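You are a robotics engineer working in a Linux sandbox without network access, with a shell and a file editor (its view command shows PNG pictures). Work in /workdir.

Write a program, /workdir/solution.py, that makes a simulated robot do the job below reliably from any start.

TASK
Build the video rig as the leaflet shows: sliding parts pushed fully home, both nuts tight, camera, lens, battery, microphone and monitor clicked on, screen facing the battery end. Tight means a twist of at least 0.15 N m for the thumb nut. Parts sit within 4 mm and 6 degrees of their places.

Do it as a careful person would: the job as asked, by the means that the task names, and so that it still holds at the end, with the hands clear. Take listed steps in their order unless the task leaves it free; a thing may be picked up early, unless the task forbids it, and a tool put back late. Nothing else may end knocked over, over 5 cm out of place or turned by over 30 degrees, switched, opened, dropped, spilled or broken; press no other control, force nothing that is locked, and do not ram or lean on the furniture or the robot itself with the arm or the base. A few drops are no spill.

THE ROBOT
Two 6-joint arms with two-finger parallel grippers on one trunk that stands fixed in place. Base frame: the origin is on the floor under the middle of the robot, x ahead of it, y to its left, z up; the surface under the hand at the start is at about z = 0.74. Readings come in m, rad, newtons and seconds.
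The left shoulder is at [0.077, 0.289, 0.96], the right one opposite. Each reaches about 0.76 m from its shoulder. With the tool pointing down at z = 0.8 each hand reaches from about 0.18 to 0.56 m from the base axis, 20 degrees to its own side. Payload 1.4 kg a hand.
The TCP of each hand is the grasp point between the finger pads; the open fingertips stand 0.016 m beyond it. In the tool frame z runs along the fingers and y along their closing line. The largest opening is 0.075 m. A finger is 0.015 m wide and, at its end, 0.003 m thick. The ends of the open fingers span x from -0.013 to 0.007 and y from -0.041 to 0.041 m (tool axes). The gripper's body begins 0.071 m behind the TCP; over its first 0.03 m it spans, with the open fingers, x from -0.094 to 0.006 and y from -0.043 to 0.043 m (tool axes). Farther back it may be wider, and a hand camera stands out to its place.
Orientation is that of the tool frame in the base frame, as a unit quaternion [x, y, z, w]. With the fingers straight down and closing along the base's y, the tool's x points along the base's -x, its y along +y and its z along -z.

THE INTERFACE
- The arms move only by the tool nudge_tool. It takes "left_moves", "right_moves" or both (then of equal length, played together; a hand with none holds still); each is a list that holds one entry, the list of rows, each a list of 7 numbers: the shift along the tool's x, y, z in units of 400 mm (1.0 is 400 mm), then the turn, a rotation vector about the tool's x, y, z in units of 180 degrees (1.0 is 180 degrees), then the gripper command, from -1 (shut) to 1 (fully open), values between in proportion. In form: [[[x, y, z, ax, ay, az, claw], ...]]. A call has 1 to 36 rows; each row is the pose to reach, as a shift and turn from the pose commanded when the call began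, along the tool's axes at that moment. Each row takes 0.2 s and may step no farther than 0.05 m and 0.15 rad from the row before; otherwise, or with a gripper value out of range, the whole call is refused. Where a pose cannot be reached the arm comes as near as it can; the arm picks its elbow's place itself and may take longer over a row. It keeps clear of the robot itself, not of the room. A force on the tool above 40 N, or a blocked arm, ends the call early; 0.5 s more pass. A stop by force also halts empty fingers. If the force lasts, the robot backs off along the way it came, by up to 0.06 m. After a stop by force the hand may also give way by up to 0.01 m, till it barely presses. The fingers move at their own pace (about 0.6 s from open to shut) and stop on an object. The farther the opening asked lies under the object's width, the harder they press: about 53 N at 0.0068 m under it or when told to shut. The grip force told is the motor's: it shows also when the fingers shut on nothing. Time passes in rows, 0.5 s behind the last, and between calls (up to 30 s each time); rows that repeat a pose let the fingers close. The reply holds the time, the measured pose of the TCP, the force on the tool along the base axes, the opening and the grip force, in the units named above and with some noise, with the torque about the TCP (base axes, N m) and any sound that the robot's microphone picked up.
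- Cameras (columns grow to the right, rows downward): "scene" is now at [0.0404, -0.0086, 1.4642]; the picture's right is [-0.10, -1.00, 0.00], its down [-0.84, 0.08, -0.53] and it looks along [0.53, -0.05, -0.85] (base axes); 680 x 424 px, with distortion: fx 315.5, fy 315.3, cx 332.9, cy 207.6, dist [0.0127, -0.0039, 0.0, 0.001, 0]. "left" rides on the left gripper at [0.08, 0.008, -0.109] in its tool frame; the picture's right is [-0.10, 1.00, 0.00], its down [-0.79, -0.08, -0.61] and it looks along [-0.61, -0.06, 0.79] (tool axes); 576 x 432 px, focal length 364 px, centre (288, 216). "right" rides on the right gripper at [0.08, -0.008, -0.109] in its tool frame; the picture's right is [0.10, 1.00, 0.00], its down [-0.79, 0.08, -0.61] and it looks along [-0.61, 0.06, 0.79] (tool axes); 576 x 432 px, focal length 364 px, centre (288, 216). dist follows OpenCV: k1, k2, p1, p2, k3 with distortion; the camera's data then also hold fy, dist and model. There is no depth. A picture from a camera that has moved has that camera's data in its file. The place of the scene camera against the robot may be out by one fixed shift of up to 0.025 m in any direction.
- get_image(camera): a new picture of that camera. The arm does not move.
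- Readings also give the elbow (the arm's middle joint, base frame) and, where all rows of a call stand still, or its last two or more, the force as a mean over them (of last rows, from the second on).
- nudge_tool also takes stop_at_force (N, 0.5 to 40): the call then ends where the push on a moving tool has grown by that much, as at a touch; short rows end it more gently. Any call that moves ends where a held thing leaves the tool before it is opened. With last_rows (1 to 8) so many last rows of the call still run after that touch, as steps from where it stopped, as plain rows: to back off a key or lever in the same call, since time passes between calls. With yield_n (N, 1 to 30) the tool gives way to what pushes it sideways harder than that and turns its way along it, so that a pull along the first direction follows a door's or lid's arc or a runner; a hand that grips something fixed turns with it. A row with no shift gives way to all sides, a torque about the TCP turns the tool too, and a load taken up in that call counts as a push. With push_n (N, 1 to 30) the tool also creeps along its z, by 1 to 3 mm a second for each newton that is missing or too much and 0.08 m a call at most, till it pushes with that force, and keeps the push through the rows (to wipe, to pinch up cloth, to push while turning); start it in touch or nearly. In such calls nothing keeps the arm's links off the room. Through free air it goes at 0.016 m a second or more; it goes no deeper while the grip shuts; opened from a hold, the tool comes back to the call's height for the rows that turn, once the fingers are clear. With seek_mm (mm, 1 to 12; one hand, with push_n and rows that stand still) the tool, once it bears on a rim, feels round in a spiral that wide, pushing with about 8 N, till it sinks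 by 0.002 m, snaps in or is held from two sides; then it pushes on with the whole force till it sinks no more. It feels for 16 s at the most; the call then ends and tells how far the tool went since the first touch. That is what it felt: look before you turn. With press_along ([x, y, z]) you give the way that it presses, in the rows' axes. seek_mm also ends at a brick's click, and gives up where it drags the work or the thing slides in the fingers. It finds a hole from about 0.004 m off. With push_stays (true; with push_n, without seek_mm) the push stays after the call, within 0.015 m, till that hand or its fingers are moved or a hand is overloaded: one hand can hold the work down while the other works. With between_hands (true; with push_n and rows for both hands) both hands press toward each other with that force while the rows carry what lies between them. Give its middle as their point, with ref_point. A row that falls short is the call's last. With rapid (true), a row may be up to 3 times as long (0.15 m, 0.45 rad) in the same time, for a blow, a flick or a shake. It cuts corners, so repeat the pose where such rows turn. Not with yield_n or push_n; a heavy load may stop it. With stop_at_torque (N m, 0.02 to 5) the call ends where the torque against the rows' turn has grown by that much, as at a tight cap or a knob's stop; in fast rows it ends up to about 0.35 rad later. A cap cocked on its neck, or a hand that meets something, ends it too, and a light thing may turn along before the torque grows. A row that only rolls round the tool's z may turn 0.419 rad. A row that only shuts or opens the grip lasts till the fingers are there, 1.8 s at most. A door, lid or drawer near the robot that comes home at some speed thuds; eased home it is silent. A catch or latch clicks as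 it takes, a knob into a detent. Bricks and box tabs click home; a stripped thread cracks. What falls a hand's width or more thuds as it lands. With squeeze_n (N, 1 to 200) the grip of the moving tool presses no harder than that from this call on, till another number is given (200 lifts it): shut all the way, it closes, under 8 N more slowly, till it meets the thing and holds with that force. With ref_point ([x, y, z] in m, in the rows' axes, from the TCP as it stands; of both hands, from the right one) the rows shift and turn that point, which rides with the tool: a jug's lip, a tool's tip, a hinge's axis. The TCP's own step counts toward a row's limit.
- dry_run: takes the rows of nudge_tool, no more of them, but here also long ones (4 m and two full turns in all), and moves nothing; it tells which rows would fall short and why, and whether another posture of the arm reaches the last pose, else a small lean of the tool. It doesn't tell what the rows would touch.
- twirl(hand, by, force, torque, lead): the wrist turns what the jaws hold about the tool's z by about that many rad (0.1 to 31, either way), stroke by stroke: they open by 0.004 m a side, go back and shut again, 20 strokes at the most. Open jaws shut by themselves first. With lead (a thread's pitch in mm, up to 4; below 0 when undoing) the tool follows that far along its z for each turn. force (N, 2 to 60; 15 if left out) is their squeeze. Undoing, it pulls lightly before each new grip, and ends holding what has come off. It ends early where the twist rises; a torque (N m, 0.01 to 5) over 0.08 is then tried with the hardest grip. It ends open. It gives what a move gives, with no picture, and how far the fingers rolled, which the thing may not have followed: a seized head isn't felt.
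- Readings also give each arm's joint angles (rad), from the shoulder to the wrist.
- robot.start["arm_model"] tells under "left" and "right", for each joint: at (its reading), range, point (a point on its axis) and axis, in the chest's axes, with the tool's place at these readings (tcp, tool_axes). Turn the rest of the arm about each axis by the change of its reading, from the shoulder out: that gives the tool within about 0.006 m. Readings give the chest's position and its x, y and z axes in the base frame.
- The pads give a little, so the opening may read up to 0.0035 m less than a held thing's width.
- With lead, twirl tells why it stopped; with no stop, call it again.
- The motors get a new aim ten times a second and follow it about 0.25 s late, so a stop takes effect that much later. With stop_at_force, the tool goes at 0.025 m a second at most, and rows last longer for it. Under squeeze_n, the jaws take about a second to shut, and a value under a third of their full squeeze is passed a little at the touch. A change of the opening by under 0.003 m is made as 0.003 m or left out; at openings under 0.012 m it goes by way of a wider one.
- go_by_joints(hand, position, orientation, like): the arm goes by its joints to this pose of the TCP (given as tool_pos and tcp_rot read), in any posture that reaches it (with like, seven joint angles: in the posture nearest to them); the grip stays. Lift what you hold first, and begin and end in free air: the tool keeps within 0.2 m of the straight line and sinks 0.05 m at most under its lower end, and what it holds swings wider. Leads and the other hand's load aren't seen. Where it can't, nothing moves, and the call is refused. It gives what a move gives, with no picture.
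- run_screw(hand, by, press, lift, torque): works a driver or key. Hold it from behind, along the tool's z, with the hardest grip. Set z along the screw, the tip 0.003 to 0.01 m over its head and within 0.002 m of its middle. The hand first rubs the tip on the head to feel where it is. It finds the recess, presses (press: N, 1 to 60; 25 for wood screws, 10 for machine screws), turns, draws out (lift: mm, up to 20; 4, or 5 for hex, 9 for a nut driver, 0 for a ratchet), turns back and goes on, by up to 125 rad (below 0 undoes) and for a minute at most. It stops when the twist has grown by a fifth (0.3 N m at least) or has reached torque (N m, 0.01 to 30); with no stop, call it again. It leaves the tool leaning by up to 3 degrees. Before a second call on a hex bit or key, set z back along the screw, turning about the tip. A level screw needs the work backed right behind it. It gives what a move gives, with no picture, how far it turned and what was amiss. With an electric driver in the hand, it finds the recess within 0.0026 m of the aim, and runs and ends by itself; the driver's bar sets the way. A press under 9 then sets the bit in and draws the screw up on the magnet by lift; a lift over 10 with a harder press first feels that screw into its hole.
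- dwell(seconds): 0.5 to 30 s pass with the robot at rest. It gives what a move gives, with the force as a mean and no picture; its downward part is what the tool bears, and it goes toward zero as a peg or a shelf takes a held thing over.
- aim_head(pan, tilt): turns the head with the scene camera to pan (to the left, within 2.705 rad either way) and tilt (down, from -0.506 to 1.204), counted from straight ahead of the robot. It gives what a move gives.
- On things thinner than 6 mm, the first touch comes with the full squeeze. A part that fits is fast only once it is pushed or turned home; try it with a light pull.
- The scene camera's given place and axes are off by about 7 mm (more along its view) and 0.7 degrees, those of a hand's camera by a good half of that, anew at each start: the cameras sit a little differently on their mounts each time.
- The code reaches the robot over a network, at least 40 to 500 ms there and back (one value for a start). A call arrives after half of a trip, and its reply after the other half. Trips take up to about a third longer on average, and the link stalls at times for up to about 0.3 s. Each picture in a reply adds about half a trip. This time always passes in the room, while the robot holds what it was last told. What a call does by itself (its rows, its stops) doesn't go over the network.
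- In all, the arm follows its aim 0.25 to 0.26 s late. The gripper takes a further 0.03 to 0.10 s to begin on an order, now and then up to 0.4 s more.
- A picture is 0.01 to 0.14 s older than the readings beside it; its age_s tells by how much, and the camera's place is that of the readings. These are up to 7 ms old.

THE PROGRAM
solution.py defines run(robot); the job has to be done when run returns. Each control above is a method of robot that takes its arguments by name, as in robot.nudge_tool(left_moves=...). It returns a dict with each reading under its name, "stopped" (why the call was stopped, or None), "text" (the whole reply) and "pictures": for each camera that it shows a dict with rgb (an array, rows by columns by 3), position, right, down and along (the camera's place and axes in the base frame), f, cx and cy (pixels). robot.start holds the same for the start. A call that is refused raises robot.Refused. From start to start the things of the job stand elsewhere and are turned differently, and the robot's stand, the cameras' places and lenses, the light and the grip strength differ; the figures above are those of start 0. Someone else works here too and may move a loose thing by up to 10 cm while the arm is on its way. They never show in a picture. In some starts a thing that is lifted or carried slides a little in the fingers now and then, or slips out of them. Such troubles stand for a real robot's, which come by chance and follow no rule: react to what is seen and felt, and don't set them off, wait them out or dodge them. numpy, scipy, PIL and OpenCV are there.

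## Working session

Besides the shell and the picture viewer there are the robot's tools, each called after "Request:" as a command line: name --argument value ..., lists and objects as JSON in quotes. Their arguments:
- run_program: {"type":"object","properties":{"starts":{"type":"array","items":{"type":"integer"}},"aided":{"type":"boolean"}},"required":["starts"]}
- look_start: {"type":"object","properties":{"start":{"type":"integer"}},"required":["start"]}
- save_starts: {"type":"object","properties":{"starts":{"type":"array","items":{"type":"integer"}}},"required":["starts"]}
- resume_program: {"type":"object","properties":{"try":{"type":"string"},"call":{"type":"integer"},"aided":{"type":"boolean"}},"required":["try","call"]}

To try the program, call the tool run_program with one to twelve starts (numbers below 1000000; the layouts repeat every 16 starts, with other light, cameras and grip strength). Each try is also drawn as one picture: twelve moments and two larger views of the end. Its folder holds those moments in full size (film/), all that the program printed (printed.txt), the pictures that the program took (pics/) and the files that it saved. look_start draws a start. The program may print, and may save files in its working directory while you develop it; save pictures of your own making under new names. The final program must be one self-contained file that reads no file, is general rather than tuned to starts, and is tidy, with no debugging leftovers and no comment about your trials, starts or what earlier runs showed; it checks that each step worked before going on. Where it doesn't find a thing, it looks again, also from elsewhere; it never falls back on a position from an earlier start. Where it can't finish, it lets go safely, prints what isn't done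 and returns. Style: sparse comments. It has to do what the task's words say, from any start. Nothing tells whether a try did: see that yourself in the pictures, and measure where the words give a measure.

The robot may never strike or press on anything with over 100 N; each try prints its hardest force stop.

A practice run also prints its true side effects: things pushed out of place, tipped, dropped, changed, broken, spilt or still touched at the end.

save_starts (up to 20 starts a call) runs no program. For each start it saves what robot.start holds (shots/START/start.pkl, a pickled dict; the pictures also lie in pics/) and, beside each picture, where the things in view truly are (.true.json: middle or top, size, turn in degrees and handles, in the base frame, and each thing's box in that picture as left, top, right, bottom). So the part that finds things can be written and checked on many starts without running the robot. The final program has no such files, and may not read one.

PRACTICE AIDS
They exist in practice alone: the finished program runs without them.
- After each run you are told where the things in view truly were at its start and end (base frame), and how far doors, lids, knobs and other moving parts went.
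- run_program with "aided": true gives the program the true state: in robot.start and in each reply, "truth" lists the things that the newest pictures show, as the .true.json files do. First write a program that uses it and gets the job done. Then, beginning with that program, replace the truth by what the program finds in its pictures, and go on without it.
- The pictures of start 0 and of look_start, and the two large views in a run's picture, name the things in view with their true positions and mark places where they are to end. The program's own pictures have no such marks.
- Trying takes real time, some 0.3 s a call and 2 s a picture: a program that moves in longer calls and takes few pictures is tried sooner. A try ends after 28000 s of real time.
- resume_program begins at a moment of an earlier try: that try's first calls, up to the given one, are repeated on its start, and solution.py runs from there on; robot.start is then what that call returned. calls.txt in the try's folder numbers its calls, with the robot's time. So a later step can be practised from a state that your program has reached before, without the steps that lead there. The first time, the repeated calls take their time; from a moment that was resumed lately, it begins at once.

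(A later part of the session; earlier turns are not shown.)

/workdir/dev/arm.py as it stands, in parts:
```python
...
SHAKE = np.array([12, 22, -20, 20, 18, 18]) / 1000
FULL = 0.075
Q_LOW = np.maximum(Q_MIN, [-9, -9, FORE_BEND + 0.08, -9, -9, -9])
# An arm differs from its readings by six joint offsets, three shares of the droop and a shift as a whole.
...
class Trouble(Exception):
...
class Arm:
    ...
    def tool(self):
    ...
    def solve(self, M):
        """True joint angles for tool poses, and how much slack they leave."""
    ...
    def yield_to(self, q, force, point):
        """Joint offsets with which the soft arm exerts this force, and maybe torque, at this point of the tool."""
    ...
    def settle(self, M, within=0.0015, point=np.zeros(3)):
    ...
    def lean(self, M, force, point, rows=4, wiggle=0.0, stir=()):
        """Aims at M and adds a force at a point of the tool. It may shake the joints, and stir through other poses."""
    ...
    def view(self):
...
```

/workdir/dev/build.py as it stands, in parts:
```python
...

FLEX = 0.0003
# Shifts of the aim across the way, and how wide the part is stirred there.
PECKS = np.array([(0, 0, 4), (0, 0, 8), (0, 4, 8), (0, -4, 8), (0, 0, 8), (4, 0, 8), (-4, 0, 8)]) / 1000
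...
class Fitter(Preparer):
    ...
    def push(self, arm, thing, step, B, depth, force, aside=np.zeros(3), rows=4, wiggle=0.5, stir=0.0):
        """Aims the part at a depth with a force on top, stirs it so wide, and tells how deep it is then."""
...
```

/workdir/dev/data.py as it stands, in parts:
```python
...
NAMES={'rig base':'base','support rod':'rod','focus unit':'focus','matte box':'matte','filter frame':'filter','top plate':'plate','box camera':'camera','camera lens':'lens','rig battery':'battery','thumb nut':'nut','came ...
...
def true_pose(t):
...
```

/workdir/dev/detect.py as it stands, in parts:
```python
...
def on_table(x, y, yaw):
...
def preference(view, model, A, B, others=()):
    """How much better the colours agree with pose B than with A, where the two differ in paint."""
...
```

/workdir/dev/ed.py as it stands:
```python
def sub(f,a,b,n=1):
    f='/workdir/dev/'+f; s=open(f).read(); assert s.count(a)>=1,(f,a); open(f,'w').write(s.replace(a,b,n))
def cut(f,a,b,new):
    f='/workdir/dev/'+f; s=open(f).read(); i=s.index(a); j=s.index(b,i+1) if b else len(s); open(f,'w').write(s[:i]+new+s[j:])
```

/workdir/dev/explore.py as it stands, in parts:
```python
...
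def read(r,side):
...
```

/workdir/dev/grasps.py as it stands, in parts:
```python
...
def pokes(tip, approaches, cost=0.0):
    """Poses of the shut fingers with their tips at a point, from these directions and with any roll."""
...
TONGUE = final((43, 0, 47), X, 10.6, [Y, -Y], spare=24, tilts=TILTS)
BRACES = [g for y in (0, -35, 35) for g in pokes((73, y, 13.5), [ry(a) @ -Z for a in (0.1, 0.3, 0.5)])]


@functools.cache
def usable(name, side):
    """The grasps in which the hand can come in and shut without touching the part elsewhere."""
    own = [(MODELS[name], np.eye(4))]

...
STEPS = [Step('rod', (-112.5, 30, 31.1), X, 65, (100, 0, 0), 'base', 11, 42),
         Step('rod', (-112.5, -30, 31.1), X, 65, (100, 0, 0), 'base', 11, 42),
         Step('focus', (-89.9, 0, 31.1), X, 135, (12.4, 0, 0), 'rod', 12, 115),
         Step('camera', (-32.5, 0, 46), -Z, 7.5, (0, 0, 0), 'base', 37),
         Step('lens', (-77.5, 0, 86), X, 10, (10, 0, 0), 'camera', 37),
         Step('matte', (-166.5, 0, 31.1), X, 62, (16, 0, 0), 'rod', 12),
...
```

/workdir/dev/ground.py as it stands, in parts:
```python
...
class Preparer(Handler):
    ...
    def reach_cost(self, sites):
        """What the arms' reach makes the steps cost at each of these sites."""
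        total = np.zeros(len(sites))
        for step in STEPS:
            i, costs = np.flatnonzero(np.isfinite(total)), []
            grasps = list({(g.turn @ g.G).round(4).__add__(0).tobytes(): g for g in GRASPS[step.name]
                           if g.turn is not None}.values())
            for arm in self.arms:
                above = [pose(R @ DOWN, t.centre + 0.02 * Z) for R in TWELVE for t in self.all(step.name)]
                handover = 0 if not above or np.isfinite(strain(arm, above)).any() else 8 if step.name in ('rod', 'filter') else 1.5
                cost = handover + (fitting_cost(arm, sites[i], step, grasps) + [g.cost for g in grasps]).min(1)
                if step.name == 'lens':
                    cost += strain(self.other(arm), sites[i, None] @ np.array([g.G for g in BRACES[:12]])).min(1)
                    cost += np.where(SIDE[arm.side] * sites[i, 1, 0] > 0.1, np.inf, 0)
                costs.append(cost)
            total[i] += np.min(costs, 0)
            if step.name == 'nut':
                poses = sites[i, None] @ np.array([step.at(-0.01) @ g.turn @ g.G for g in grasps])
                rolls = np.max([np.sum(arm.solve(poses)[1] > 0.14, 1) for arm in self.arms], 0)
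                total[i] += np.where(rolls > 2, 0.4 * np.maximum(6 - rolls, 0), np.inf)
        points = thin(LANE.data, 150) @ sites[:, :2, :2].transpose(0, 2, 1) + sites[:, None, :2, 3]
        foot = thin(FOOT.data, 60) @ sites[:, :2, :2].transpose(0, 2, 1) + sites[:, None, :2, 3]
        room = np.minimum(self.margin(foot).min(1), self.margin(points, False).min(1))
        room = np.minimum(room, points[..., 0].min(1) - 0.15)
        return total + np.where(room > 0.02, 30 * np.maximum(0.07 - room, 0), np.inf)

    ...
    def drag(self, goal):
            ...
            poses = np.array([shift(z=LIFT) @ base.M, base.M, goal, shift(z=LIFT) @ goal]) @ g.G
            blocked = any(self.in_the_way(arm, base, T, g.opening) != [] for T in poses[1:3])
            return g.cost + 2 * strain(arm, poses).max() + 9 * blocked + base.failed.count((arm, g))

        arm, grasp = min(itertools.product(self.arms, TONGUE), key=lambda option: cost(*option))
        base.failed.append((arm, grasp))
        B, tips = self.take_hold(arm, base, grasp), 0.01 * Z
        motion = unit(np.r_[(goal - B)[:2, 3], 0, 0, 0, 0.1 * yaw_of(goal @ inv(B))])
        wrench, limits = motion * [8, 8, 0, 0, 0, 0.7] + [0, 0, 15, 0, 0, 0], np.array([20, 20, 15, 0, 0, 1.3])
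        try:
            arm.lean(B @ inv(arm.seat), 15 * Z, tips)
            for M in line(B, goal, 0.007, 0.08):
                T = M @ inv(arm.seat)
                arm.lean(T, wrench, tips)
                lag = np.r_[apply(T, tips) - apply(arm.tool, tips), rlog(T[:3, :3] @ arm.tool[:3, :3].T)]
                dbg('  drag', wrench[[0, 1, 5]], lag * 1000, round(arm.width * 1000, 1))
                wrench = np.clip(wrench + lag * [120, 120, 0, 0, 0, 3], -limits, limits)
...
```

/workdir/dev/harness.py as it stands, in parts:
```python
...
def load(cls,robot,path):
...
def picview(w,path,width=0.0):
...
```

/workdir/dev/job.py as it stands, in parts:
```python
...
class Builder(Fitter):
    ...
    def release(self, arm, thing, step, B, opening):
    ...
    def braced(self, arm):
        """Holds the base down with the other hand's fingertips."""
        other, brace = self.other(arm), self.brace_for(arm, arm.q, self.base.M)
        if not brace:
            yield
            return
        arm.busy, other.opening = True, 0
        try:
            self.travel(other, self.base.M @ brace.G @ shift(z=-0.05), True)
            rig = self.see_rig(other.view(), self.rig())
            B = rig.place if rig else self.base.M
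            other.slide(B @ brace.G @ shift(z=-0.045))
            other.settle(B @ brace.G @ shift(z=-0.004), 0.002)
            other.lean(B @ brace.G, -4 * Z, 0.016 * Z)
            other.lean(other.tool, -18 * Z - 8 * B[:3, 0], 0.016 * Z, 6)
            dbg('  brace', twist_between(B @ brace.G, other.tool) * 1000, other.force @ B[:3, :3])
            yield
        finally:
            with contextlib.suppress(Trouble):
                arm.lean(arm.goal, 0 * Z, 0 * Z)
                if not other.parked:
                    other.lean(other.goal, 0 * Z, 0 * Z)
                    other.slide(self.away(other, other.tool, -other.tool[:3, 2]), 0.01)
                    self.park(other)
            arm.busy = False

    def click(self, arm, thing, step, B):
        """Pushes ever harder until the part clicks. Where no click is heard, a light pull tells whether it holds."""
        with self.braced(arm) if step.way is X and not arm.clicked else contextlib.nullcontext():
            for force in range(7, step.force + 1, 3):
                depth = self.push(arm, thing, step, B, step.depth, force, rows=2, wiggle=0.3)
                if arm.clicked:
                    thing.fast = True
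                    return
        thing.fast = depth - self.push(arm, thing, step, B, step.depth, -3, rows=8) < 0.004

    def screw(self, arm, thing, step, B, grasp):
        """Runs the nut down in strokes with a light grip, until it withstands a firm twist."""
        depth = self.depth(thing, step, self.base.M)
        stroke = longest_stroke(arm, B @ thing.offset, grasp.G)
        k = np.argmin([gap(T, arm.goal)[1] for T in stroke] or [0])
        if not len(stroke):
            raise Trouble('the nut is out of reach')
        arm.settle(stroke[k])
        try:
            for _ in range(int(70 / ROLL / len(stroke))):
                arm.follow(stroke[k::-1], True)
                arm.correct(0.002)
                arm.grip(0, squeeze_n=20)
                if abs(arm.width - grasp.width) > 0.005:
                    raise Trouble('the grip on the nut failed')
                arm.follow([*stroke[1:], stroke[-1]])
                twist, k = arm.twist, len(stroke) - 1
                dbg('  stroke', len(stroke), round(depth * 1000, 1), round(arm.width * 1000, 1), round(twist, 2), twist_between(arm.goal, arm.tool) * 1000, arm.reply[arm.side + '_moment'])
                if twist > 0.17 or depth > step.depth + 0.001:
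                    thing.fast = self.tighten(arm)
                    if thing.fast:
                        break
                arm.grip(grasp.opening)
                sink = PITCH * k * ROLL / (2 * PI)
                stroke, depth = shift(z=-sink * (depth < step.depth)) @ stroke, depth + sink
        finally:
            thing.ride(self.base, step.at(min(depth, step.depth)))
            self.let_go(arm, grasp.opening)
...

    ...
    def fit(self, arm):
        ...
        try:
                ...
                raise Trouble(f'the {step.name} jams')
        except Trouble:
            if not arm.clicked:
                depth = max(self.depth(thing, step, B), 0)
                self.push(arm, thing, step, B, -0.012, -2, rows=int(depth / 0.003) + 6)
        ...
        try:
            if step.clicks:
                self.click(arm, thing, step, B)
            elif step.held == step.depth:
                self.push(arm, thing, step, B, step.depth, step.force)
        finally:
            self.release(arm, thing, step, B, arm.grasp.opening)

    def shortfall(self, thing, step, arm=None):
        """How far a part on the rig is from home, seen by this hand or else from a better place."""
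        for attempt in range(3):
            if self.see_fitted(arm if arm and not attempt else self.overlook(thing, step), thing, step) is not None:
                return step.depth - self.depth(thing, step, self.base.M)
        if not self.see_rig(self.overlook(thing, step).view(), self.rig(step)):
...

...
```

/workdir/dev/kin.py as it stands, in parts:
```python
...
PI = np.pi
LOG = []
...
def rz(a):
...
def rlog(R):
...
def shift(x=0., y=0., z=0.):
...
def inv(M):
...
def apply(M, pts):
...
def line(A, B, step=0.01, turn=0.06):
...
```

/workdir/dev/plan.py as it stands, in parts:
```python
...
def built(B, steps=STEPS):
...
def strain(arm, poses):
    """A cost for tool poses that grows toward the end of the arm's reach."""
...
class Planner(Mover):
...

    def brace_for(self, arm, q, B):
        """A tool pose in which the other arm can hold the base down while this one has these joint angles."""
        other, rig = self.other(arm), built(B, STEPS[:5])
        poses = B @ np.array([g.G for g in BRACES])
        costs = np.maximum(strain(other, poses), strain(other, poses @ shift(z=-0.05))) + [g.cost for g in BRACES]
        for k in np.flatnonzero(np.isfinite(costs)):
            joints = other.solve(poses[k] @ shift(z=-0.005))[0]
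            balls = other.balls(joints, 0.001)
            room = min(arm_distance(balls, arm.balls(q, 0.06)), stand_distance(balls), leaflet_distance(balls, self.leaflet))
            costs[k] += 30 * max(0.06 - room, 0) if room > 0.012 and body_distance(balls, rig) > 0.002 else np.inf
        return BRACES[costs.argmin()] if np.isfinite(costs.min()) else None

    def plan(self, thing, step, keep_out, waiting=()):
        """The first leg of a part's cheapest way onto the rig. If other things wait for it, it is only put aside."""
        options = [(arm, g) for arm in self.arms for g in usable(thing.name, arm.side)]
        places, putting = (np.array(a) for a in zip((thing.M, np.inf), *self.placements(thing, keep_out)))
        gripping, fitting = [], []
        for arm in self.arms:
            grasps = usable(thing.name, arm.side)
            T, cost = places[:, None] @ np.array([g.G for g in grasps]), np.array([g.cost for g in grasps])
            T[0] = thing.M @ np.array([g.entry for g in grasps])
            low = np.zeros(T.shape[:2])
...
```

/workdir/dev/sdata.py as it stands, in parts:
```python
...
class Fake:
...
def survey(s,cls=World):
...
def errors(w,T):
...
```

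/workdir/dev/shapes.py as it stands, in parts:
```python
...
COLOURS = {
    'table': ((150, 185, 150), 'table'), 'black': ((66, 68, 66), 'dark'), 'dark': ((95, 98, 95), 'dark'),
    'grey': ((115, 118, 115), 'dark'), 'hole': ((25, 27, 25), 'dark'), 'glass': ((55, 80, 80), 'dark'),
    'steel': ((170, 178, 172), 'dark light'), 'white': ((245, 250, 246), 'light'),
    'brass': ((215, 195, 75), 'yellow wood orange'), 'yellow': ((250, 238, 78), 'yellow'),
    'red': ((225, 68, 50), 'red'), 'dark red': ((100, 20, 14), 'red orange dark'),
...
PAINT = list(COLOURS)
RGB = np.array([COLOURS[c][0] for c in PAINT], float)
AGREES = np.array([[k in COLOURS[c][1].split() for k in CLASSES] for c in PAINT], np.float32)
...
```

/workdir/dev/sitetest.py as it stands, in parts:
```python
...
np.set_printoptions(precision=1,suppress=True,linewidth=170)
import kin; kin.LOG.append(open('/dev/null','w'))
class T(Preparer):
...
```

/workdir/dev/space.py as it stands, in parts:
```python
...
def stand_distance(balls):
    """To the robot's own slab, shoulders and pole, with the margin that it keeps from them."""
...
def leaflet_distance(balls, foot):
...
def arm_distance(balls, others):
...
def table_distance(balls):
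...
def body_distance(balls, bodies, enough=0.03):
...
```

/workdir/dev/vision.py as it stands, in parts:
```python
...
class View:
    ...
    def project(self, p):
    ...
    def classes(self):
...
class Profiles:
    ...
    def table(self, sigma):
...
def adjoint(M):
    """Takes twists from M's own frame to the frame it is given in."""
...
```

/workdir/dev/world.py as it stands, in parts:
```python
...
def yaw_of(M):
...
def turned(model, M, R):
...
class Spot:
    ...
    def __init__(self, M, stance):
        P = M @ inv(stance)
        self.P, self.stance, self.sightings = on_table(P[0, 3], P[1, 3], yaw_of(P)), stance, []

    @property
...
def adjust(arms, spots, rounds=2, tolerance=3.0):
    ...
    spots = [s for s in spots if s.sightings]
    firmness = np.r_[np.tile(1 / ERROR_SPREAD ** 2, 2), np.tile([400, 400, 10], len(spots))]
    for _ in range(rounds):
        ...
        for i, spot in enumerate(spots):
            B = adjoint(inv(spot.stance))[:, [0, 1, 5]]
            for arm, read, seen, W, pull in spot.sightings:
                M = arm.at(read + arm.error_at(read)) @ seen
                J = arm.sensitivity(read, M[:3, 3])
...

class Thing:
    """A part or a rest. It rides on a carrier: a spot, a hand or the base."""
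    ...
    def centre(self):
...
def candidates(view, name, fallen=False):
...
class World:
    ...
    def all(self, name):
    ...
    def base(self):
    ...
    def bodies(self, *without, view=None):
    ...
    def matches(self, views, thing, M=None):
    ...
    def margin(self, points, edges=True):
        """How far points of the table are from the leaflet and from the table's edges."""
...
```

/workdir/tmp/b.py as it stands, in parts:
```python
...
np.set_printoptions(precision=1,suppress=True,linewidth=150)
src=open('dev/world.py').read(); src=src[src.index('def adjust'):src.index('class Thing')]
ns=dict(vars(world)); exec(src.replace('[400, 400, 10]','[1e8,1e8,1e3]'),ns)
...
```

```bash
cd /workdir/dev; python - <<'E'
from ed import *
cut('grasps.py',"BRACES = ","\n\n\n@functools","""BRACES = [g for a, out in itertools.product((0.8, 0.5, 0.2), (0.8, 0, 1.5)) for s in (1, -1)
          for g in pokes((73, 54 * s, 13.5), [rz(s * out) @ ry(a) @ -Z])]""")
cut('plan.py',"    def brace_for","    def plan(","""    def brace_for(self, arm, q, B):
        \"\"\"A tool pose in which the other arm can hold the base down while this one pushes from these joint angles.\"\"\"
        other, rig = self.other(arm), built(B, STEPS[:5])
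        poses = B @ np.array([g.G for g in BRACES])
        costs = np.maximum(strain(other, poses), strain(other, poses @ shift(z=-0.05))) + [g.cost for g in BRACES]
        # The robot keeps the commanded poses apart, and these lie far beyond the soft arms.
        pushing = np.vstack([arm.balls(q + arm.yield_to(q, force * B[:3, 0], 0 * Z), 0.06) for force in (0, 20, 40)])
        best, least = None, np.inf
        for k in np.argsort(costs):
            if costs[k] >= least:
                break
            joints = other.solve(shift(z=0.005) @ poses[k])[0]
            balls, pressing = (other.balls(joints + other.yield_to(joints, -force * Z, 0.016 * Z), 0.001) for force in (0, 25))
            room = min(min(arm_distance(b, pushing), stand_distance(b) + 0.01) for b in (balls, pressing))
            free = min(body_distance(balls, self.bodies(arm.held, self.base) * (self.base.M == B).all() + rig),
                       table_distance(balls) - 0.008, leaflet_distance(balls, self.leaflet) - 0.015)
            if room > 0.012 and free > 0.002 and costs[k] + 30 * max(0.05 - room, 0) < least:
                best, least = BRACES[k], costs[k] + 30 * max(0.05 - room, 0)
        return best

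""")
sub('plan.py',"self.bodies(arm.held, self.base) * (self.base.M == B).all() + rig","rig + [(t.model, t.M) for t in self.things if t.loose and arm.held]")
sub('ground.py',"BRACES[:12]","BRACES[:24]")
sub('job.py',"""            other.settle(B @ brace.G @ shift(z=-0.004), 0.002)
""","""            other.settle(shift(z=0.005) @ B @ brace.G, 0.002)
""")
sub('job.py',"-18 * Z - 8 * B[:3, 0], 0.016 * Z, 6)","-23 * Z, 0.016 * Z, 6)")
cut('job.py',"        thing.fast = depth - self.push","    def screw","""        if arm.held and depth - self.push(arm, thing, step, B, step.depth, -3, rows=8) > 0.004:
            raise Trouble(f'the {step.name} does not click')
        thing.fast = True

""")
cut('job.py',"""        except Trouble:
            if not arm.clicked:
                depth = max(""","    def shortfall","""            if step.clicks:
                self.click(arm, thing, step, B)
            elif step.held == step.depth:
                self.push(arm, thing, step, B, step.depth, step.force)
        except Trouble:
            rows = int(max(self.depth(thing, step, B), 0) / 0.003) + 6
            if not arm.clicked and self.push(arm, thing, step, B, -0.012, -2, rows=rows) < safe:
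                raise
            thing.fast = arm.clicked
        self.release(arm, thing, step, B, arm.grasp.opening)

""")
cut('ground.py',"        wrench, limits = motion","        finally:","""        wrench, limits = motion * [11, 11, 0, 0, 0, 0.8] + [0, 0, 15, 0, 0, 0], np.array([24, 24, 15, 0, 0, 1.4])
        try:
            arm.lean(B @ inv(arm.seat), 15 * Z, tips)
            for M in line(B, goal, 0.007, 0.08) + [goal] * 8:
                T = M @ inv(arm.seat)
                arm.lean(T, wrench, tips)
                lag = np.r_[apply(T, tips) - apply(arm.tool, tips), rlog(T[:3, :3] @ arm.tool[:3, :3].T)]
                lag[:2] += FLEX * wrench[:2]
                dbg('  drag', wrench[[0, 1, 5]], lag * 1000, round(arm.width * 1000, 1))
                wrench = np.clip(wrench + lag * [150, 150, 0, 0, 0, 3], -limits, limits)
                there = M is goal and np.hypot(*lag[:2]) < 0.004 and abs(lag[5]) < 0.03
                if there or lag[2] < -0.009 or abs(arm.width - grasp.width) > 0.004:
                    break
""")
sub('build.py',"FLEX = 0.0003\n","")
sub('arm.py',"FULL = 0.075\n","FULL, FLEX = 0.075, 0.0003\n")
E
cat detect.py; cat sdata.py | head -40
```

```text
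from space import *


def stance(name, R=np.eye(3)):
    """The pose of a part that lies turned by R, with its middle over the origin and the table at z = 0."""
    model = MODELS[name]
    return pose(R, -np.r_[(R @ model.centre)[:2], (model.skin @ R[2]).min()])


def on_table(x, y, yaw):
    return pose(rz(yaw), (x, y, TABLE))


QUARTER = PI / 2
# The ways in which each thing can lie: the usual ones, and those after a fall.
USUAL = {name: [np.eye(3)] for name in SHAPES}
USUAL.update(camera=[np.eye(3), rx(QUARTER), rx(-QUARTER)], battery=[np.eye(3), ry(QUARTER)],
             mic=[np.eye(3), rx(1.6), rx(-1.6)], monitor=[np.eye(3), ry(-1.69)], filter=[ry(QUARTER)])
FALLEN = {'focus': [ry(1.3), ry(-1.3)], 'matte': [ry(QUARTER), ry(-QUARTER)], 'lens': [ry(-QUARTER)],
          'camera': [ry(QUARTER), ry(-QUARTER)], 'battery': [ry(-QUARTER), rx(QUARTER), rx(-QUARTER), rx(PI)],
          'monitor': [rx(QUARTER), rx(-QUARTER), ry(1.69)], 'nut': [rx(PI), ry(QUARTER)]}
STANCES = {name: [stance(name, R) for R in USUAL[name] + FALLEN.get(name, [])] for name in SHAPES}
for (name, place), *_ in CRADLED.values():
    STANCES[name].append(shift(-MODELS[name].centre[0], 0, place[2] / 1000))
ANCHOR = {'focus': 'red', 'nut': 'red', 'battery': 'orange', 'plate': 'light', 'mic': 'yellow', 'rod': 'light',
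          'monitor': 'dark', 'filter': 'blue', 'full filter rest': 'blue', 'full rod rest': 'wood',
          'rod rest': 'wood', 'lens rest': 'wood', 'filter rest': 'wood'}
CELLS, SHIFTS, YAWS = 28, 9, 24


def billboard(n, cell):
    u = (np.arange(n) - (n - 1) / 2) * cell
    return np.stack([*np.meshgrid(u, u), np.ones((n, n))], -1)


def facing(direction):
    right = unit(np.cross(direction, Z) + 1e-9 * Y)
    return np.column_stack([right, np.cross(unit(direction), right), unit(direction)])


def rim(mask):
    return (cv2.dilate(mask.astype(np.uint8), np.ones((5, 5), np.uint8)[1:-1, 1:-1]) > 0) & ~mask


@functools.cache
def templates(name, k, elevation):
    """For each yaw, the weights with which the classes of a patch of pixels speak for the part."""
    model, S, distance = MODELS[name], STANCES[name][k], 0.45
    R = facing(np.array([np.cos(elevation), 0, -np.sin(elevation)]))
    eye = inv(pose(R, apply(S, model.centre) - distance * R[:, 2]))
    rays = billboard(CELLS, 2.3 * model.radius / CELLS / distance).reshape(-1, 3)
    out = []
    for yaw in np.arange(YAWS) * 2 * PI / YAWS:
        _, body, _, _, paint = cast_rays(rays, [(model, eye @ pose(rz(yaw)) @ S)])
        mask = body >= 0
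        ring = rim(mask.reshape(CELLS, CELLS)).ravel()
        out.append(AGREES[paint] * (0.6 * mask / mask.sum() + 0.4 * ring / ring.sum())[:, None])
    return np.array(out, np.float32).reshape(YAWS, -1)


def on_level(view, rays, z):
    """Where rays, given in the base frame, meet this height."""
    eye = view.pose[:3, 3]
    return eye + rays * ((z - eye[2]) / np.minimum(rays[..., 2:], -1e-3))


def seeds(view, name):
    """Places where the picture has much of the thing's colour."""
    small = view.classes[1::3, 1::3]
    table = np.argwhere(cv2.erode((small == 0).astype(np.uint8), np.ones((3, 3), np.uint8)))[:, ::-1]
    if len(table) < 50:
        return []
    hull = cv2.fillConvexPoly(np.zeros(small.shape, np.uint8), cv2.convexHull(table.astype(np.int32)), 1)
    mask = (small == CLASSES.index(ANCHOR.get(name, 'dark'))) & (cv2.dilate(hull, np.ones((7, 7), np.uint8)) > 0)
    if name == 'monitor':
        mask |= small == CLASSES.index('screen')
    sigma = 0.4 * MODELS[name].radius * view.f / 3 / (1.15 * (view.pose[2, 3] - TABLE))
    density = cv2.GaussianBlur(mask.astype(np.float32), (0, 0), sigma)
    v, u = np.nonzero((density >= cv2.dilate(density, np.ones((5, 5), np.uint8))) & (density > 0.05))
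    order = np.argsort(-density[v, u])
    places = on_level(view, view.rays(np.column_stack([u, v])[order] * 3.0 + 1) @ view.pose[:3, :3].T, TABLE + 0.02)
    return [p for p in places if 0.1 < p[0] < 0.82 and abs(p[1]) < 0.8 and
            np.linalg.norm(p - view.pose[:3, 3]) < 0.68][:8]


def rough_poses(view, name, stances):
    """The best template matches of a thing in a view: score, stance and place on the table."""
    model, found = MODELS[name], []
    for seed in seeds(view, name):
        d = seed - view.pose[:3, 3]
        R = facing(d)
        rays = billboard(CELLS + 2 * SHIFTS, 2.3 * model.radius / CELLS / np.linalg.norm(d)) @ R.T
        patch = view.class_at(view.project(rays @ view.pose[:3, :3]))
        onehot = np.eye(len(CLASSES), dtype=np.float32)[patch]
        windows = np.lib.stride_tricks.sliding_window_view(onehot, (CELLS, CELLS, len(CLASSES)))
        windows = windows.reshape((2 * SHIFTS + 1) ** 2, -1)
        for k in stances:
            score = windows @ templates(name, k, round(np.arcsin(-R[2, 2]) * 5) / 5).T
            best = score.max(0) - 1e-4 * np.arange(YAWS)
            for j in np.flatnonzero((best >= np.roll(best, 1)) & (best > np.roll(best, -1)) & (best > 0.68)):
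                row, col = np.array(divmod(score[:, j].argmax(), 2 * SHIFTS + 1)) + CELLS // 2
                ray = rays[row - 1:row + 1, col - 1:col + 1].mean((0, 1))
                p = on_level(view, ray, TABLE + apply(STANCES[name][k], model.centre)[2])
                found.append((best[j], k, on_table(p[0], p[1], np.arctan2(d[1], d[0]) + j * 2 * PI / YAWS)))
    found.sort(key=lambda f: -f[0])
    ranks = [min(i / 2, sum(g[1] == f[1] for g in found[:i])) for i, f in enumerate(found)]
    return [f for f, rank in zip(found, ranks) if rank < (4 if name == 'nut' else 2) and f[0] > found[0][0] - 0.15]


def patch_of(view, model, M, n=44):
    c = apply(M, model.centre)
    R = facing(c[[2, 0, 1]])[[1, 2, 0]]
    rays = billboard(n, 2.5 * model.radius / n / max(np.linalg.norm(c), 1.3 * model.radius)).reshape(-1, 3) @ R.T
    rays[:, 2] = np.maximum(rays[:, 2], 1e-3)
    return view.project(rays)


def agreement(view, model, M, others=()):
    """How much of a part shows at pose M, how well its colours agree, and how much of its rim is as expected."""
    uv = patch_of(view, model, M)
    depth, body, _, _, paint, _ = view.cast(uv, [(model, M), *others])
    whole = np.isfinite(cast_rays(view.rays(uv), [(model, M)])[0])
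    seen = view.class_at(uv)
    good, shown = AGREES[paint, seen], seen < len(CLASSES) - 1
    inside, ring = shown & (body == 0), shown & rim(whole.reshape(44, 44)).ravel()
    return inside.sum() / max(whole.sum(), 1), good[inside].sum() / max(inside.sum(), 1), \
        good[ring].sum() / max(ring.sum(), 1)


def preference(view, model, A, B, others=()):
    """How much better the colours agree with pose B than with A, where the two differ in paint."""
    uv = patch_of(view, model, A, 70)
    uv = uv[view.inside(uv)]
    if not len(uv):
        return 0.0
    a, b = (view.cast(uv, [(model, M), *others]) for M in (A, B))
    i = np.flatnonzero((a[1] == 0) & (b[1] == 0) & (a[4] != b[4]) & (view.block_depth(uv) > a[0]))
    if not len(i):
        return 0.0
    seen = np.log(view.sample(view.soft, uv[i]) + 8)
    off = [np.minimum(np.abs(seen - np.log(r[5][i] + 8)).mean(1), 0.8) for r in (a, b)]
    return np.sum(off[0] - off[1]) / np.sum(a[1] == 0)
import sys; sys.path.insert(0,'/workdir/dev')
from world import *
from data import NAMES,true_pose,draw,sheet
import pickle,glob,time
class Fake:
    def __init__(s,start): s.start=start
def survey(s,cls=World):
    st,log=pickle.load(open(glob.glob(f'/workdir/runs/01[345]_start{s}/log.pkl')[0],'rb'))
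    w=cls(Fake(st)); V=[]
    for a in w.arms:
        side=a.side; L=[l for l in log if l['side']==side]
        a.mount=find_mount(side,[(View(st['pictures'][side]),0.075)]+[(View(l['pic']),l['width']) for l in L[:2]],a.mount)
        V+=[HandView(a,l['pic'],l['read'],l['width']) for l in L[:-1]]
    T={}
    for l in log:
        for t in l['truth']:
            if t['name'] in NAMES: T[t['name'],tuple(np.round(t['centre'],2))]=t
    return w,V,[true_pose(t) for t in T.values()]
def errors(w,T):
    out=[]
    for t in w.things:
        if not t.carrier: out.append(t.name+':MISSING'); continue
        c=[(np.linalg.norm(t.centre-apply(M,t.model.centre)),M) for n,M in T if n==t.name]
        if not c: out.append(t.name+':?'); continue
        d,M=min(c,key=lambda c:c[0]); a=gap(M,t.M)[1]
        if t.name in('rod','filter','battery') or 'rest' in t.name: a=min(a,gap(M@pose(rz(PI)),t.M)[1])
        if t.name=='nut': a=0
        out.append(f"{t.name[:5]}:{d*1000:.0f}/{np.degrees(a):.0f}")
    return ' '.join(out)
if __name__=='__main__':
  for s in map(int,sys.argv[1:]):
    w,V,T=survey(s); t0=time.time()
    first=w.calibrate(V); w.things=[Thing(n) for n in KINDS]; w.take_stock(V)
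    w.spots=[p for p in w.spots if p not in first]; adjust(w.arms,w.spots,3); w.map_table(V)
    print(s,round(time.time()-t0),errors(w,T)); print('   edge',round(min(w.from_edge(t.centre) for t in w.things if t.carrier),3),w.from_edge(np.array([[0.2,0],[0.4,-0.5],[0.4,0.6]])).round(2))
```

```bash
cd /workdir/dev; cat > survtest.py <<'E'
import sys; sys.path.insert(0,'/workdir/dev')
from job import *
from sdata import Fake,errors,NAMES,true_pose,pickle,glob,time,draw,sheet
import kin; kin.LOG.append(open('/dev/null','w')); cv2.setNumThreads(1)
ST=[32,33,34,35,36,37,38,7,40,41,42,43,44,45,14,47]
def shots(s):
    st,log,T=pickle.load(open(glob.glob(f'/workdir/runs/03[45]_start{s}/shots.pkl')[0],'rb'))
    U=[]
    for t in T:
        if t['name'] in NAMES and not any(u['name']==t['name'] and np.linalg.norm(np.subtract(u['centre'],t['centre']))<0.015 for u in U): U.append(t)
    return st,log,[true_pose(t) for t in U]
class S(Builder):
    def sweep(s,arm,poses):
        if not s.log: raise Trouble('no more')
        side,r=s.log.pop(0); s.n+=1; assert side==arm.side; return r
    def take_stock(s,v): s.views=v; return super().take_stock(v)
def run1(s):
    st,log,T=shots(s); w=S(Fake(st)); w.log=log; w.n=0
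    try: w.survey()
    except Trouble as e: print(e,end=' ')
    return w,T
if __name__=='__main__':
  for s in [ST[int(a)] for a in sys.argv[1:]]:
    t0=time.time(); w,T=run1(s)
    E=[e for e in errors(w,T).replace('s :','sR:').replace('d r:','dR:').split() if '/' not in e or int(e.split(':')[1].split('/')[0])>11 or int(e.split('/')[1])>8]
    print(s%16,w.n,round(time.time()-t0),*E,'| margin',round(1000*min(w.margin(t.centre[:2]) for t in w.things if t.carrier)) if w.table.any() else '',flush=True)
E
export OMP_NUM_THREADS=1 OPENBLAS_NUM_THREADS=1; (python survtest.py 0 1 2 3 4 5 6 7 > /tmp/s0 2>&1 &  python survtest.py 8 9 10 11 12 13 14 15 > /tmp/s1 2>&1; wait); cat /tmp/s0 /tmp/s1
```

```text
0 4 43 | margin 47
1 2 50 mic:12/1 | margin 29
2 2 53 | margin 50
3 2 46 | margin 58
4 2 46 | margin 47
5 2 48 | margin 61
6 2 43 | margin 33
not found: battery 7 6 51 battery:MISSING | margin 69
8 2 49 | margin 40
9 2 51 matte:21/179 | margin 50
10 2 50 | margin 61
11 2 48 matte:16/179 | margin 25
12 2 52 | margin 40
13 2 45 | margin 24
14 4 55 | margin 35
15 2 50 | margin 53
```

```bash
cd /workdir/dev; ls ../runs/036_start12/pics | head -8; cat > /tmp/c.py <<'E'
import sys; sys.path.insert(0,'/workdir/dev')
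from survtest import *
from harness import load,picview
np.set_printoptions(precision=2,suppress=True)
ims=[]
def probe(w,V,T,name,n=3):
    for nm,M in T:
        if nm!=name: continue
        t=min(w.all(name),key=lambda t:np.linalg.norm(t.centre-M[:3,3]) if t.carrier else 0.05)
        if t.carrier and gap(t.M,M)[0]<0.02 and (name=='nut' or gap(t.M,M)[1]<1): continue
        t=Thing(name) if name=='nut' else t
        ms=sorted(w.matches(V,t,M),key=lambda m:-m.shown/np.linalg.norm(m.M[:3,3]))
        print(name,M[:2,3],[f'{m.score:.2f}/{m.colours:.2f}/{m.shown:.2f}/q{m.quality:.2f}/{sum(gap(c.place,M)[0]<.03 for c in candidates(m.view,name))}' for m in ms])
        for m in ms[:n]:
            u,v=m.view.project(apply(m.M,t.model.centre)).astype(int); im=np.pad(m.view.rgb[...,::-1],((60,60),(60,60),(0,0)))
            u=np.clip(u,0,575); v=np.clip(v,0,431)
            ims.append(cv2.resize(im[v:v+120,u:u+120].astype(np.uint8),(240,240)))
for s in (9,12):
    w=load(Builder,None,f'/workdir/runs/036_start{s}/ck_00survey.pkl')
    V=[picview(w,p) for p in sorted(glob.glob(f'/workdir/runs/036_start{s}/pics/*t.png')) if '000_' not in p][:16]
    f=open(f'/workdir/runs/036_start{s}/truth.pkl','rb'); T={}
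    for _ in range(16): T.update({(t['name'],tuple(np.round(t['centre'],2))):t for t in pickle.load(f)[1]})
    T=[true_pose(t) for t in T.values() if t['name'] in NAMES]; print(s,errors(w,T)); probe(w,V,T,'nut',2)
    for t in w.all('nut'): print('  has',t.centre,[f'{m.shown:.2f}/q{m.quality:.2f}' for m in w.matches(V,t)])
for s in (32,14,7):
    st,log,T=shots(s); w=S(Fake(st)); w.log=log[:2]; w.n=0
    try: w.survey()
    except Trouble: pass
    print(s,[t.name for t in w.things if not t.carrier])
    for t in w.things:
        if not t.carrier: probe(w,w.views,[('full '*('rest' in n)+n,M) for n,M in T],t.name)
while len(ims)%5: ims.append(0*ims[0])
cv2.imwrite('/tmp/a.png',np.vstack([np.hstack(ims[i:i+5]) for i in range(0,len(ims),5)]))
E
export OMP_NUM_THREADS=1 OPENBLAS_NUM_THREADS=1; python /tmp/c.py
```

```text
000_left.json
000_left.png
000_right.json
000_right.png
000_scene.json
000_scene.png
006_left.json
006_left.png
9 base:2/1 rod r:4/0 filte:4/0 plate:3/0 focus:3/1 batte:6/0 mic:6/0 camer:2/0 lens :4/0 matte:24/179 monit:3/1 nut:4/0 nut:4/0 rod:3/0 rod:3/0 filte:4/0 lens:3/1
  has [0.36 0.24 0.75] ['1.00/q0.00', '1.00/q0.49', '1.00/q0.49', '1.00/q0.44', '1.00/q0.39', '1.00/q0.61']
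  has [ 0.59 -0.19  0.75] ['1.00/q0.01', '1.00/q0.47', '1.00/q0.63', '1.00/q0.68']
12 base:2/0 rod r:3/0 filte:4/0 plate:1/0 focus:3/0 batte:4/1 mic:5/0 camer:3/1 lens :4/1 matte:3/1 monit:5/0 nut:1/0 nut:5/0 rod:2/0 rod:2/0 filte:4/0 lens:3/0
  has [ 0.25 -0.17  0.75] ['1.00/q0.48', '1.00/q0.67', '1.00/q0.62', '0.98/q0.62', '1.00/q0.65', '1.00/q0.57', '1.00/q0.57']
  has [ 0.41 -0.45  0.75] ['1.00/q0.69', '1.00/q0.65', '1.00/q0.69']
32 ['full rod rest', 'full filter rest']
full rod rest [0.43 0.32] ['0.63/0.38/0.88/q0.24/0', '0.68/0.47/0.93/q0.31/0', '0.74/0.85/0.89/q0.56/2', '0.68/0.41/0.57/q0.22/0', '0.56/0.52/0.30/q0.28/0', '0.76/0.88/0.25/q0.60/0']
full filter rest [0.67 0.47] ['0.75/0.67/0.90/q0.43/0', '0.70/0.76/1.00/q0.49/2', '0.64/0.58/0.96/q0.28/0', '0.87/0.78/0.48/q0.60/0', '0.64/0.84/0.41/q0.46/0']
14 ['full lens rest']
full lens rest [0.2  0.05] ['0.54/0.85/1.00/q0.34/0', '0.48/0.79/1.00/q0.28/0', '0.41/0.85/1.00/q0.26/1', '0.53/0.91/0.83/q0.38/0', '0.38/0.71/1.00/q0.23/0', '0.39/0.56/0.76/q0.19/0', '0.51/0.73/0.77/q0.30/0', '0.50/0.84/0.53/q0.32/0']
7 ['battery']
battery [ 0.47 -0.33] ['0.62/0.49/1.00/q0.25/0', '0.66/0.27/1.00/q0.16/0', '0.79/0.28/1.00/q0.15/0', '0.62/0.82/0.77/q0.37/1', '0.59/0.43/0.51/q0.23/0', '0.98/0.65/0.34/q0.53/0', '0.52/0.42/0.43/q0.20/0']
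```

View /tmp/a.png

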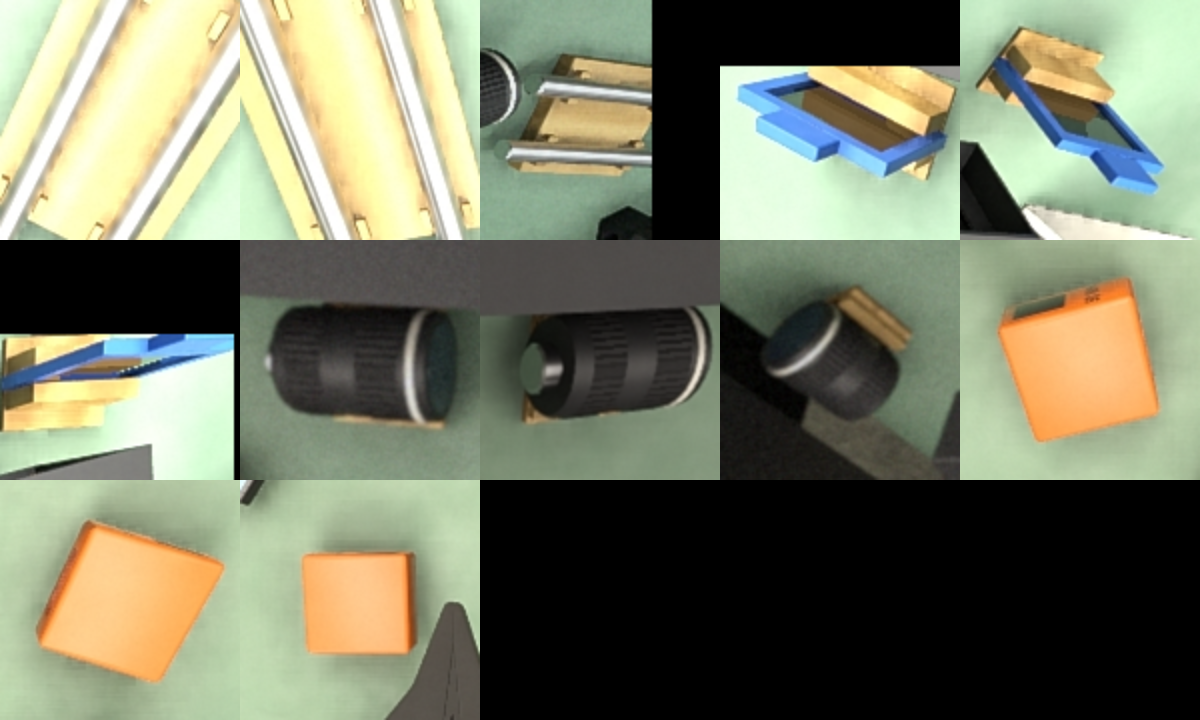

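```bash
cd /workdir/dev; python - <<'E'
from ed import *
sub('world.py',"        self.P, self.stance, self.sightings = on_table(P[0, 3], P[1, 3], yaw_of(P)), stance, []\n","        self.P = self.first = on_table(P[0, 3], P[1, 3], yaw_of(P))\n        self.stance, self.sightings = stance, []\n")
sub('world.py',"np.tile([400, 400, 10], len(spots))","np.tile([400, 400, 50], len(spots))")
sub('world.py',"            B = adjoint(inv(spot.stance))[:, [0, 1, 5]]\n","            B = adjoint(inv(spot.stance))[:, [0, 1, 5]]\n            g[26 + 3 * i] = firmness[26] * yaw_of(inv(spot.P) @ spot.first)\n")
E
sed -n '1,30p' vision.py; sed -n '/^def classify/,/^class View/p' vision.py | head -50; sed -n '/^class View/,/def project/p' vision.py
```

```text
import functools
import numpy as np
import cv2
from kin import *
from shapes import *
from models import *

TABLE = 0.74


class Model:
    """Axis-aligned boxes and cylinders, with points sampled along their edges."""

    def __init__(self, solids, spacing=0.0015):
        self.solids = solids
        self.lo, self.hi = (np.array([s['span'][k] for s in solids]) for k in (0, 1))
        self.axis = np.array([s['axis'] for s in solids])
        self.paint = np.array([PAINT.index(s['colour']) for s in solids])
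        self.round = np.array([s['round'] for s in solids])
        self.flat = np.array([s['flat'] for s in solids])
        self.centre = (self.lo.min(0) + self.hi.max(0)) / 2
        self.size = self.hi.max(0) - self.lo.min(0)
        self.radius = np.linalg.norm(self.size) / 2
        edges = [e + (k,) for k, s in enumerate(solids) for e in self._edges(s, spacing)]
        self.p, self.t, self.n1, self.n2 = (
            np.vstack([np.broadcast_to(e[i], e[0].shape) for e in edges]) for i in range(4))
        self.solid = np.concatenate([np.full(len(e[0]), e[4]) for e in edges])
        self.group = np.concatenate([np.full(len(e[0]), g) for g, e in enumerate(edges)])
        self.spacing = spacing
        self.skin = np.vstack([self._skin(s) for s in solids if not s['flat']])
class View:
    """One picture of a hand camera. Poses are those of models in the camera's frame."""

    def __init__(self, picture, blocked=None):
        self.rgb = np.ascontiguousarray(picture['rgb'])
        self.f, self.c = picture['f'], np.array([picture['cx'] - 0.5, picture['cy'] - 0.5])
        self.h, self.w = self.rgb.shape[:2]
        self.blocked = np.full((self.h, self.w), np.inf, np.float32) if blocked is None else blocked
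        self.up = np.array([picture[k][2] for k in ('right', 'down', 'along')])
        self.soft = cv2.GaussianBlur(self.rgb.astype(np.float32), (0, 0), 0.7)
        px = cv2.resize(self.soft, None, fx=0.25, fy=0.25, interpolation=cv2.INTER_AREA).reshape(-1, 3)
        rg, bg = px[:, 0] / (px[:, 1] + 1), px[:, 2] / (px[:, 1] + 1)
        green = px[(rg > 0.55) & (rg < 0.97) & (bg > 0.55) & (bg < 0.97) & (rg + bg < 1.76) & (px[:, 1] > 90)]
        self.gain = np.median(green, 0) / RGB[0] if len(green) > 150 else np.ones(3)

    def project(self, p):
```

```bash
cd /workdir/dev; sed -n '/def classes/,/def class_at/p' vision.py; sed -n '1,22p' shapes.py; cat colstat.py | head -30
```

```text
    def classes(self):
        c = np.log(self.soft / self.gain + 8)
        light, r, b = c[..., 1], c[..., 0] - c[..., 1], c[..., 2] - c[..., 1]
        neutral = (np.abs(r + 0.1) < 0.26) & (np.abs(b + 0.12) < 0.2)
        rules = {'unseen': self.blocked < 1, 'red': r > 0.72, 'orange': (r > 0.23) & (b < -0.25),
                 'yellow': (b < -0.65) & (light > 4.6), 'blue': b > 0.26, 'screen': (b > 0.02) & (r < -0.12),
                 'table': (np.hypot(r + 0.2, b + 0.21) < 0.09) & (light > 4.5),
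                 'wood': (r > 0) & (b < -0.2) & (light > 4.2),
                 'dark': neutral & (light < 5.05), 'light': neutral}
        red, table = (cv2.dilate(rules[k].astype(np.uint8), np.ones((5, 5), np.uint8)) > 0 for k in ('red', 'table'))
        classes = np.select(list(rules.values()), [CLASSES.index(k) for k in rules], CLASSES.index('other'))
        classes[red & table & ~rules['red'] & ~rules['unseen']] = 0
        return classes.astype(np.uint8)

    def class_at(self, uv):
import numpy as np
from kin import *

CLASSES = ('table', 'dark', 'light', 'red', 'orange', 'yellow', 'wood', 'blue', 'screen', 'other', 'unseen')
# Each paint's colour when lit from above, and the classes that its pixels may fall in.
COLOURS = {
    'table': ((150, 185, 150), 'table'), 'black': ((66, 68, 66), 'dark'), 'dark': ((95, 98, 95), 'dark'),
    'grey': ((115, 118, 115), 'dark'), 'hole': ((25, 27, 25), 'dark'), 'glass': ((55, 80, 80), 'dark'),
    'steel': ((170, 178, 172), 'dark light'), 'white': ((245, 250, 246), 'light'),
    'brass': ((215, 195, 75), 'yellow wood orange'), 'yellow': ((250, 238, 78), 'yellow'),
    'red': ((225, 68, 50), 'red'), 'dark red': ((100, 20, 14), 'red orange dark'),
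    'orange': ((255, 162, 88), 'orange'), 'blue': ((85, 135, 205), 'blue'), 'wood': ((212, 188, 128), 'wood'),
    'screen': ((145, 192, 215), 'screen light'), 'tint': ((80, 95, 75), 'dark wood other'),
    'open': ((200, 240, 200), ' '.join(CLASSES))}
PAINT = list(COLOURS)
RGB = np.array([COLOURS[c][0] for c in PAINT], float)
AGREES = np.array([[k in COLOURS[c][1].split() for k in CLASSES] for c in PAINT], np.float32)
AGREES[:, -1] = 0.6


def box(x, y, z, colour, round=0.0):
    return dict(span=np.array([x, y, z], float).T / 1000, axis=-1, colour=colour, round=round / 1000, flat=0)
from sdata import *
from geom import prior_cov
np.set_printoptions(precision=2,suppress=True,linewidth=170)
S={}
for s in range(16,24):
    A,V,T=survey(s)
    for v in V:
        C=inv(v.pose); B=[]
        for n,M in T:
            P=apply(C@M,MODELS[n].centre)
            if n in('rod','lens rest') or P[2]<0.05 or P[2]>0.65 or not v.inside(v.project(P),20): continue
            Aj=adjoint(inv(C@M)); f=Fit(v,MODELS[n],C@M,Aj@spread(0.01,0.04)@Aj.T,[])
            if f.n>40 and f.score>0.55: B.append((n,f.M))
        uv=np.stack(np.meshgrid(np.arange(576),np.arange(432)),-1).reshape(-1,2).astype(float)
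        if not B: continue
        d,b,so,no,pa,co=v.cast(uv,[(MODELS[n],M) for n,M in B])
        lab=(pa+100*(b+1)).reshape(432,576).astype(np.float32); k=np.ones((3,3),np.uint8)
        ok=((cv2.erode(lab,k)==cv2.dilate(lab,k))&(v.blocked>1)).ravel()
        c=np.log(v.soft.reshape(-1,3)/v.gain+8); F=np.c_[c[:,1],c[:,0]-c[:,1],c[:,2]-c[:,1]]
        for i,(n,M) in enumerate(B):
            for p in np.unique(pa[b==i]): S.setdefault((n,PAINT[p]),[]).append(F[ok&(b==i)&(pa==p)])
        ring=(cv2.dilate(lab,np.ones((11,11),np.uint8))>0).ravel()&ok&(b<0); S.setdefault(('','ring'),[]).append(F[ring])
    print(s,np.mean([v.gain for v in V],0),np.std([v.gain for v in V],0))
for k in sorted(S,key=lambda k:k[1]):
    F=np.vstack(S[k])
    if len(F)>200: print(str(k).ljust(26),str(len(F)).ljust(7),*np.percentile(F,[10,50,90],axis=0).T)
pickle.dump({k:np.vstack(S[k]) for k in S},open('tmp/col.pkl','wb'))
```

```bash
cd /workdir/dev; python - <<'E'
from ed import *
sub('vision.py',"        classes[red & table & ","""        glaring, paints = (self.soft[..., 0] > 248) & ~rules['unseen'], [PAINT.index(k) for k in GLARING]
        expected = np.minimum(RGB[paints, None] * self.gain * np.linspace(0.9, 1.4, 6)[:, None], 255)
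        off = np.square(self.soft[glaring][:, None, None] - expected.astype(np.float32)).sum(-1).min(-1)
        classes[glaring] = AGREES[paints].argmax(1)[off.argmin(1)]
        classes[red & table & """)
sub('shapes.py',"PAINT = list(COLOURS)\n","PAINT, GLARING = list(COLOURS), ('white', 'yellow', 'red', 'orange', 'wood')\n")
E
cat > /tmp/d.py <<'E'
exec(open('/tmp/c.py').read().split('for s in (9,12)')[0])
for s in (32,7,41,43):
    st,log,T=shots(s); w=S(Fake(st)); w.log=log[:2]; w.n=0
    try: w.survey()
    except Trouble: pass
    print(s,[t.name for t in w.things if not t.carrier])
    for t in w.things:
        if not t.carrier or t.name=='matte': probe(w,w.views,[('full '*('rest' in n)+n,M) for n,M in T],t.name,5)
    if s>40:
        t=w.all('matte')[0]; print([f'{m.score:.2f}/{m.colours:.2f}/{preference(m.view,t.model,m.M,turned(t.model,m.M,rz(PI))):.3f}' for m in w.matches(w.views,t)])
while len(ims)%5: ims.append(0*ims[0])
cv2.imwrite('/tmp/a.png',(255*(np.vstack([np.hstack(ims[i:i+5]) for i in range(0,len(ims),5)])/255)**.6).astype(np.uint8))
E
export OMP_NUM_THREADS=1 OPENBLAS_NUM_THREADS=1; python /tmp/d.py; python mont.py /tmp/b.png 2 0.6 0 ../runs/036_start9/ov04{2,3}.jpg
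```

```text
32 ['full filter rest']
full filter rest [0.67 0.47] ['0.75/0.62/0.89/q0.41/0', '0.69/0.73/1.00/q0.46/2', '0.64/0.50/0.96/q0.24/0', '0.87/0.78/0.45/q0.59/0', '0.64/0.80/0.41/q0.44/0']
7 ['battery']
battery [ 0.47 -0.33] ['0.63/0.66/1.00/q0.34/1', '0.65/0.47/1.00/q0.26/0', '0.79/0.42/1.00/q0.24/0', '0.67/0.79/0.78/q0.40/1', '0.59/0.48/0.51/q0.26/0', '0.98/0.89/0.34/q0.72/0', '0.52/0.49/0.43/q0.23/0']
41 []
matte [0.7  0.37] ['0.73/0.95/1.00/q0.61/2', '0.70/0.88/0.86/q0.60/2', '0.81/0.95/0.62/q0.77/1', '0.60/0.98/0.54/q0.53/0', '0.61/0.95/0.30/q0.53/0']
['0.33/0.74/-0.084', '0.24/0.64/0.018', '0.29/0.72/-0.115', '0.55/0.84/-0.044']
43 []
matte [0.64 0.27] ['0.80/0.94/1.00/q0.75/2', '0.81/0.95/1.00/q0.76/2', '0.81/0.95/0.77/q0.75/3', '0.83/0.94/0.38/q0.76/0']
['0.39/0.93/-0.119', '0.37/0.91/0.004', '0.36/0.95/-0.047', '0.57/0.74/-0.050']
```

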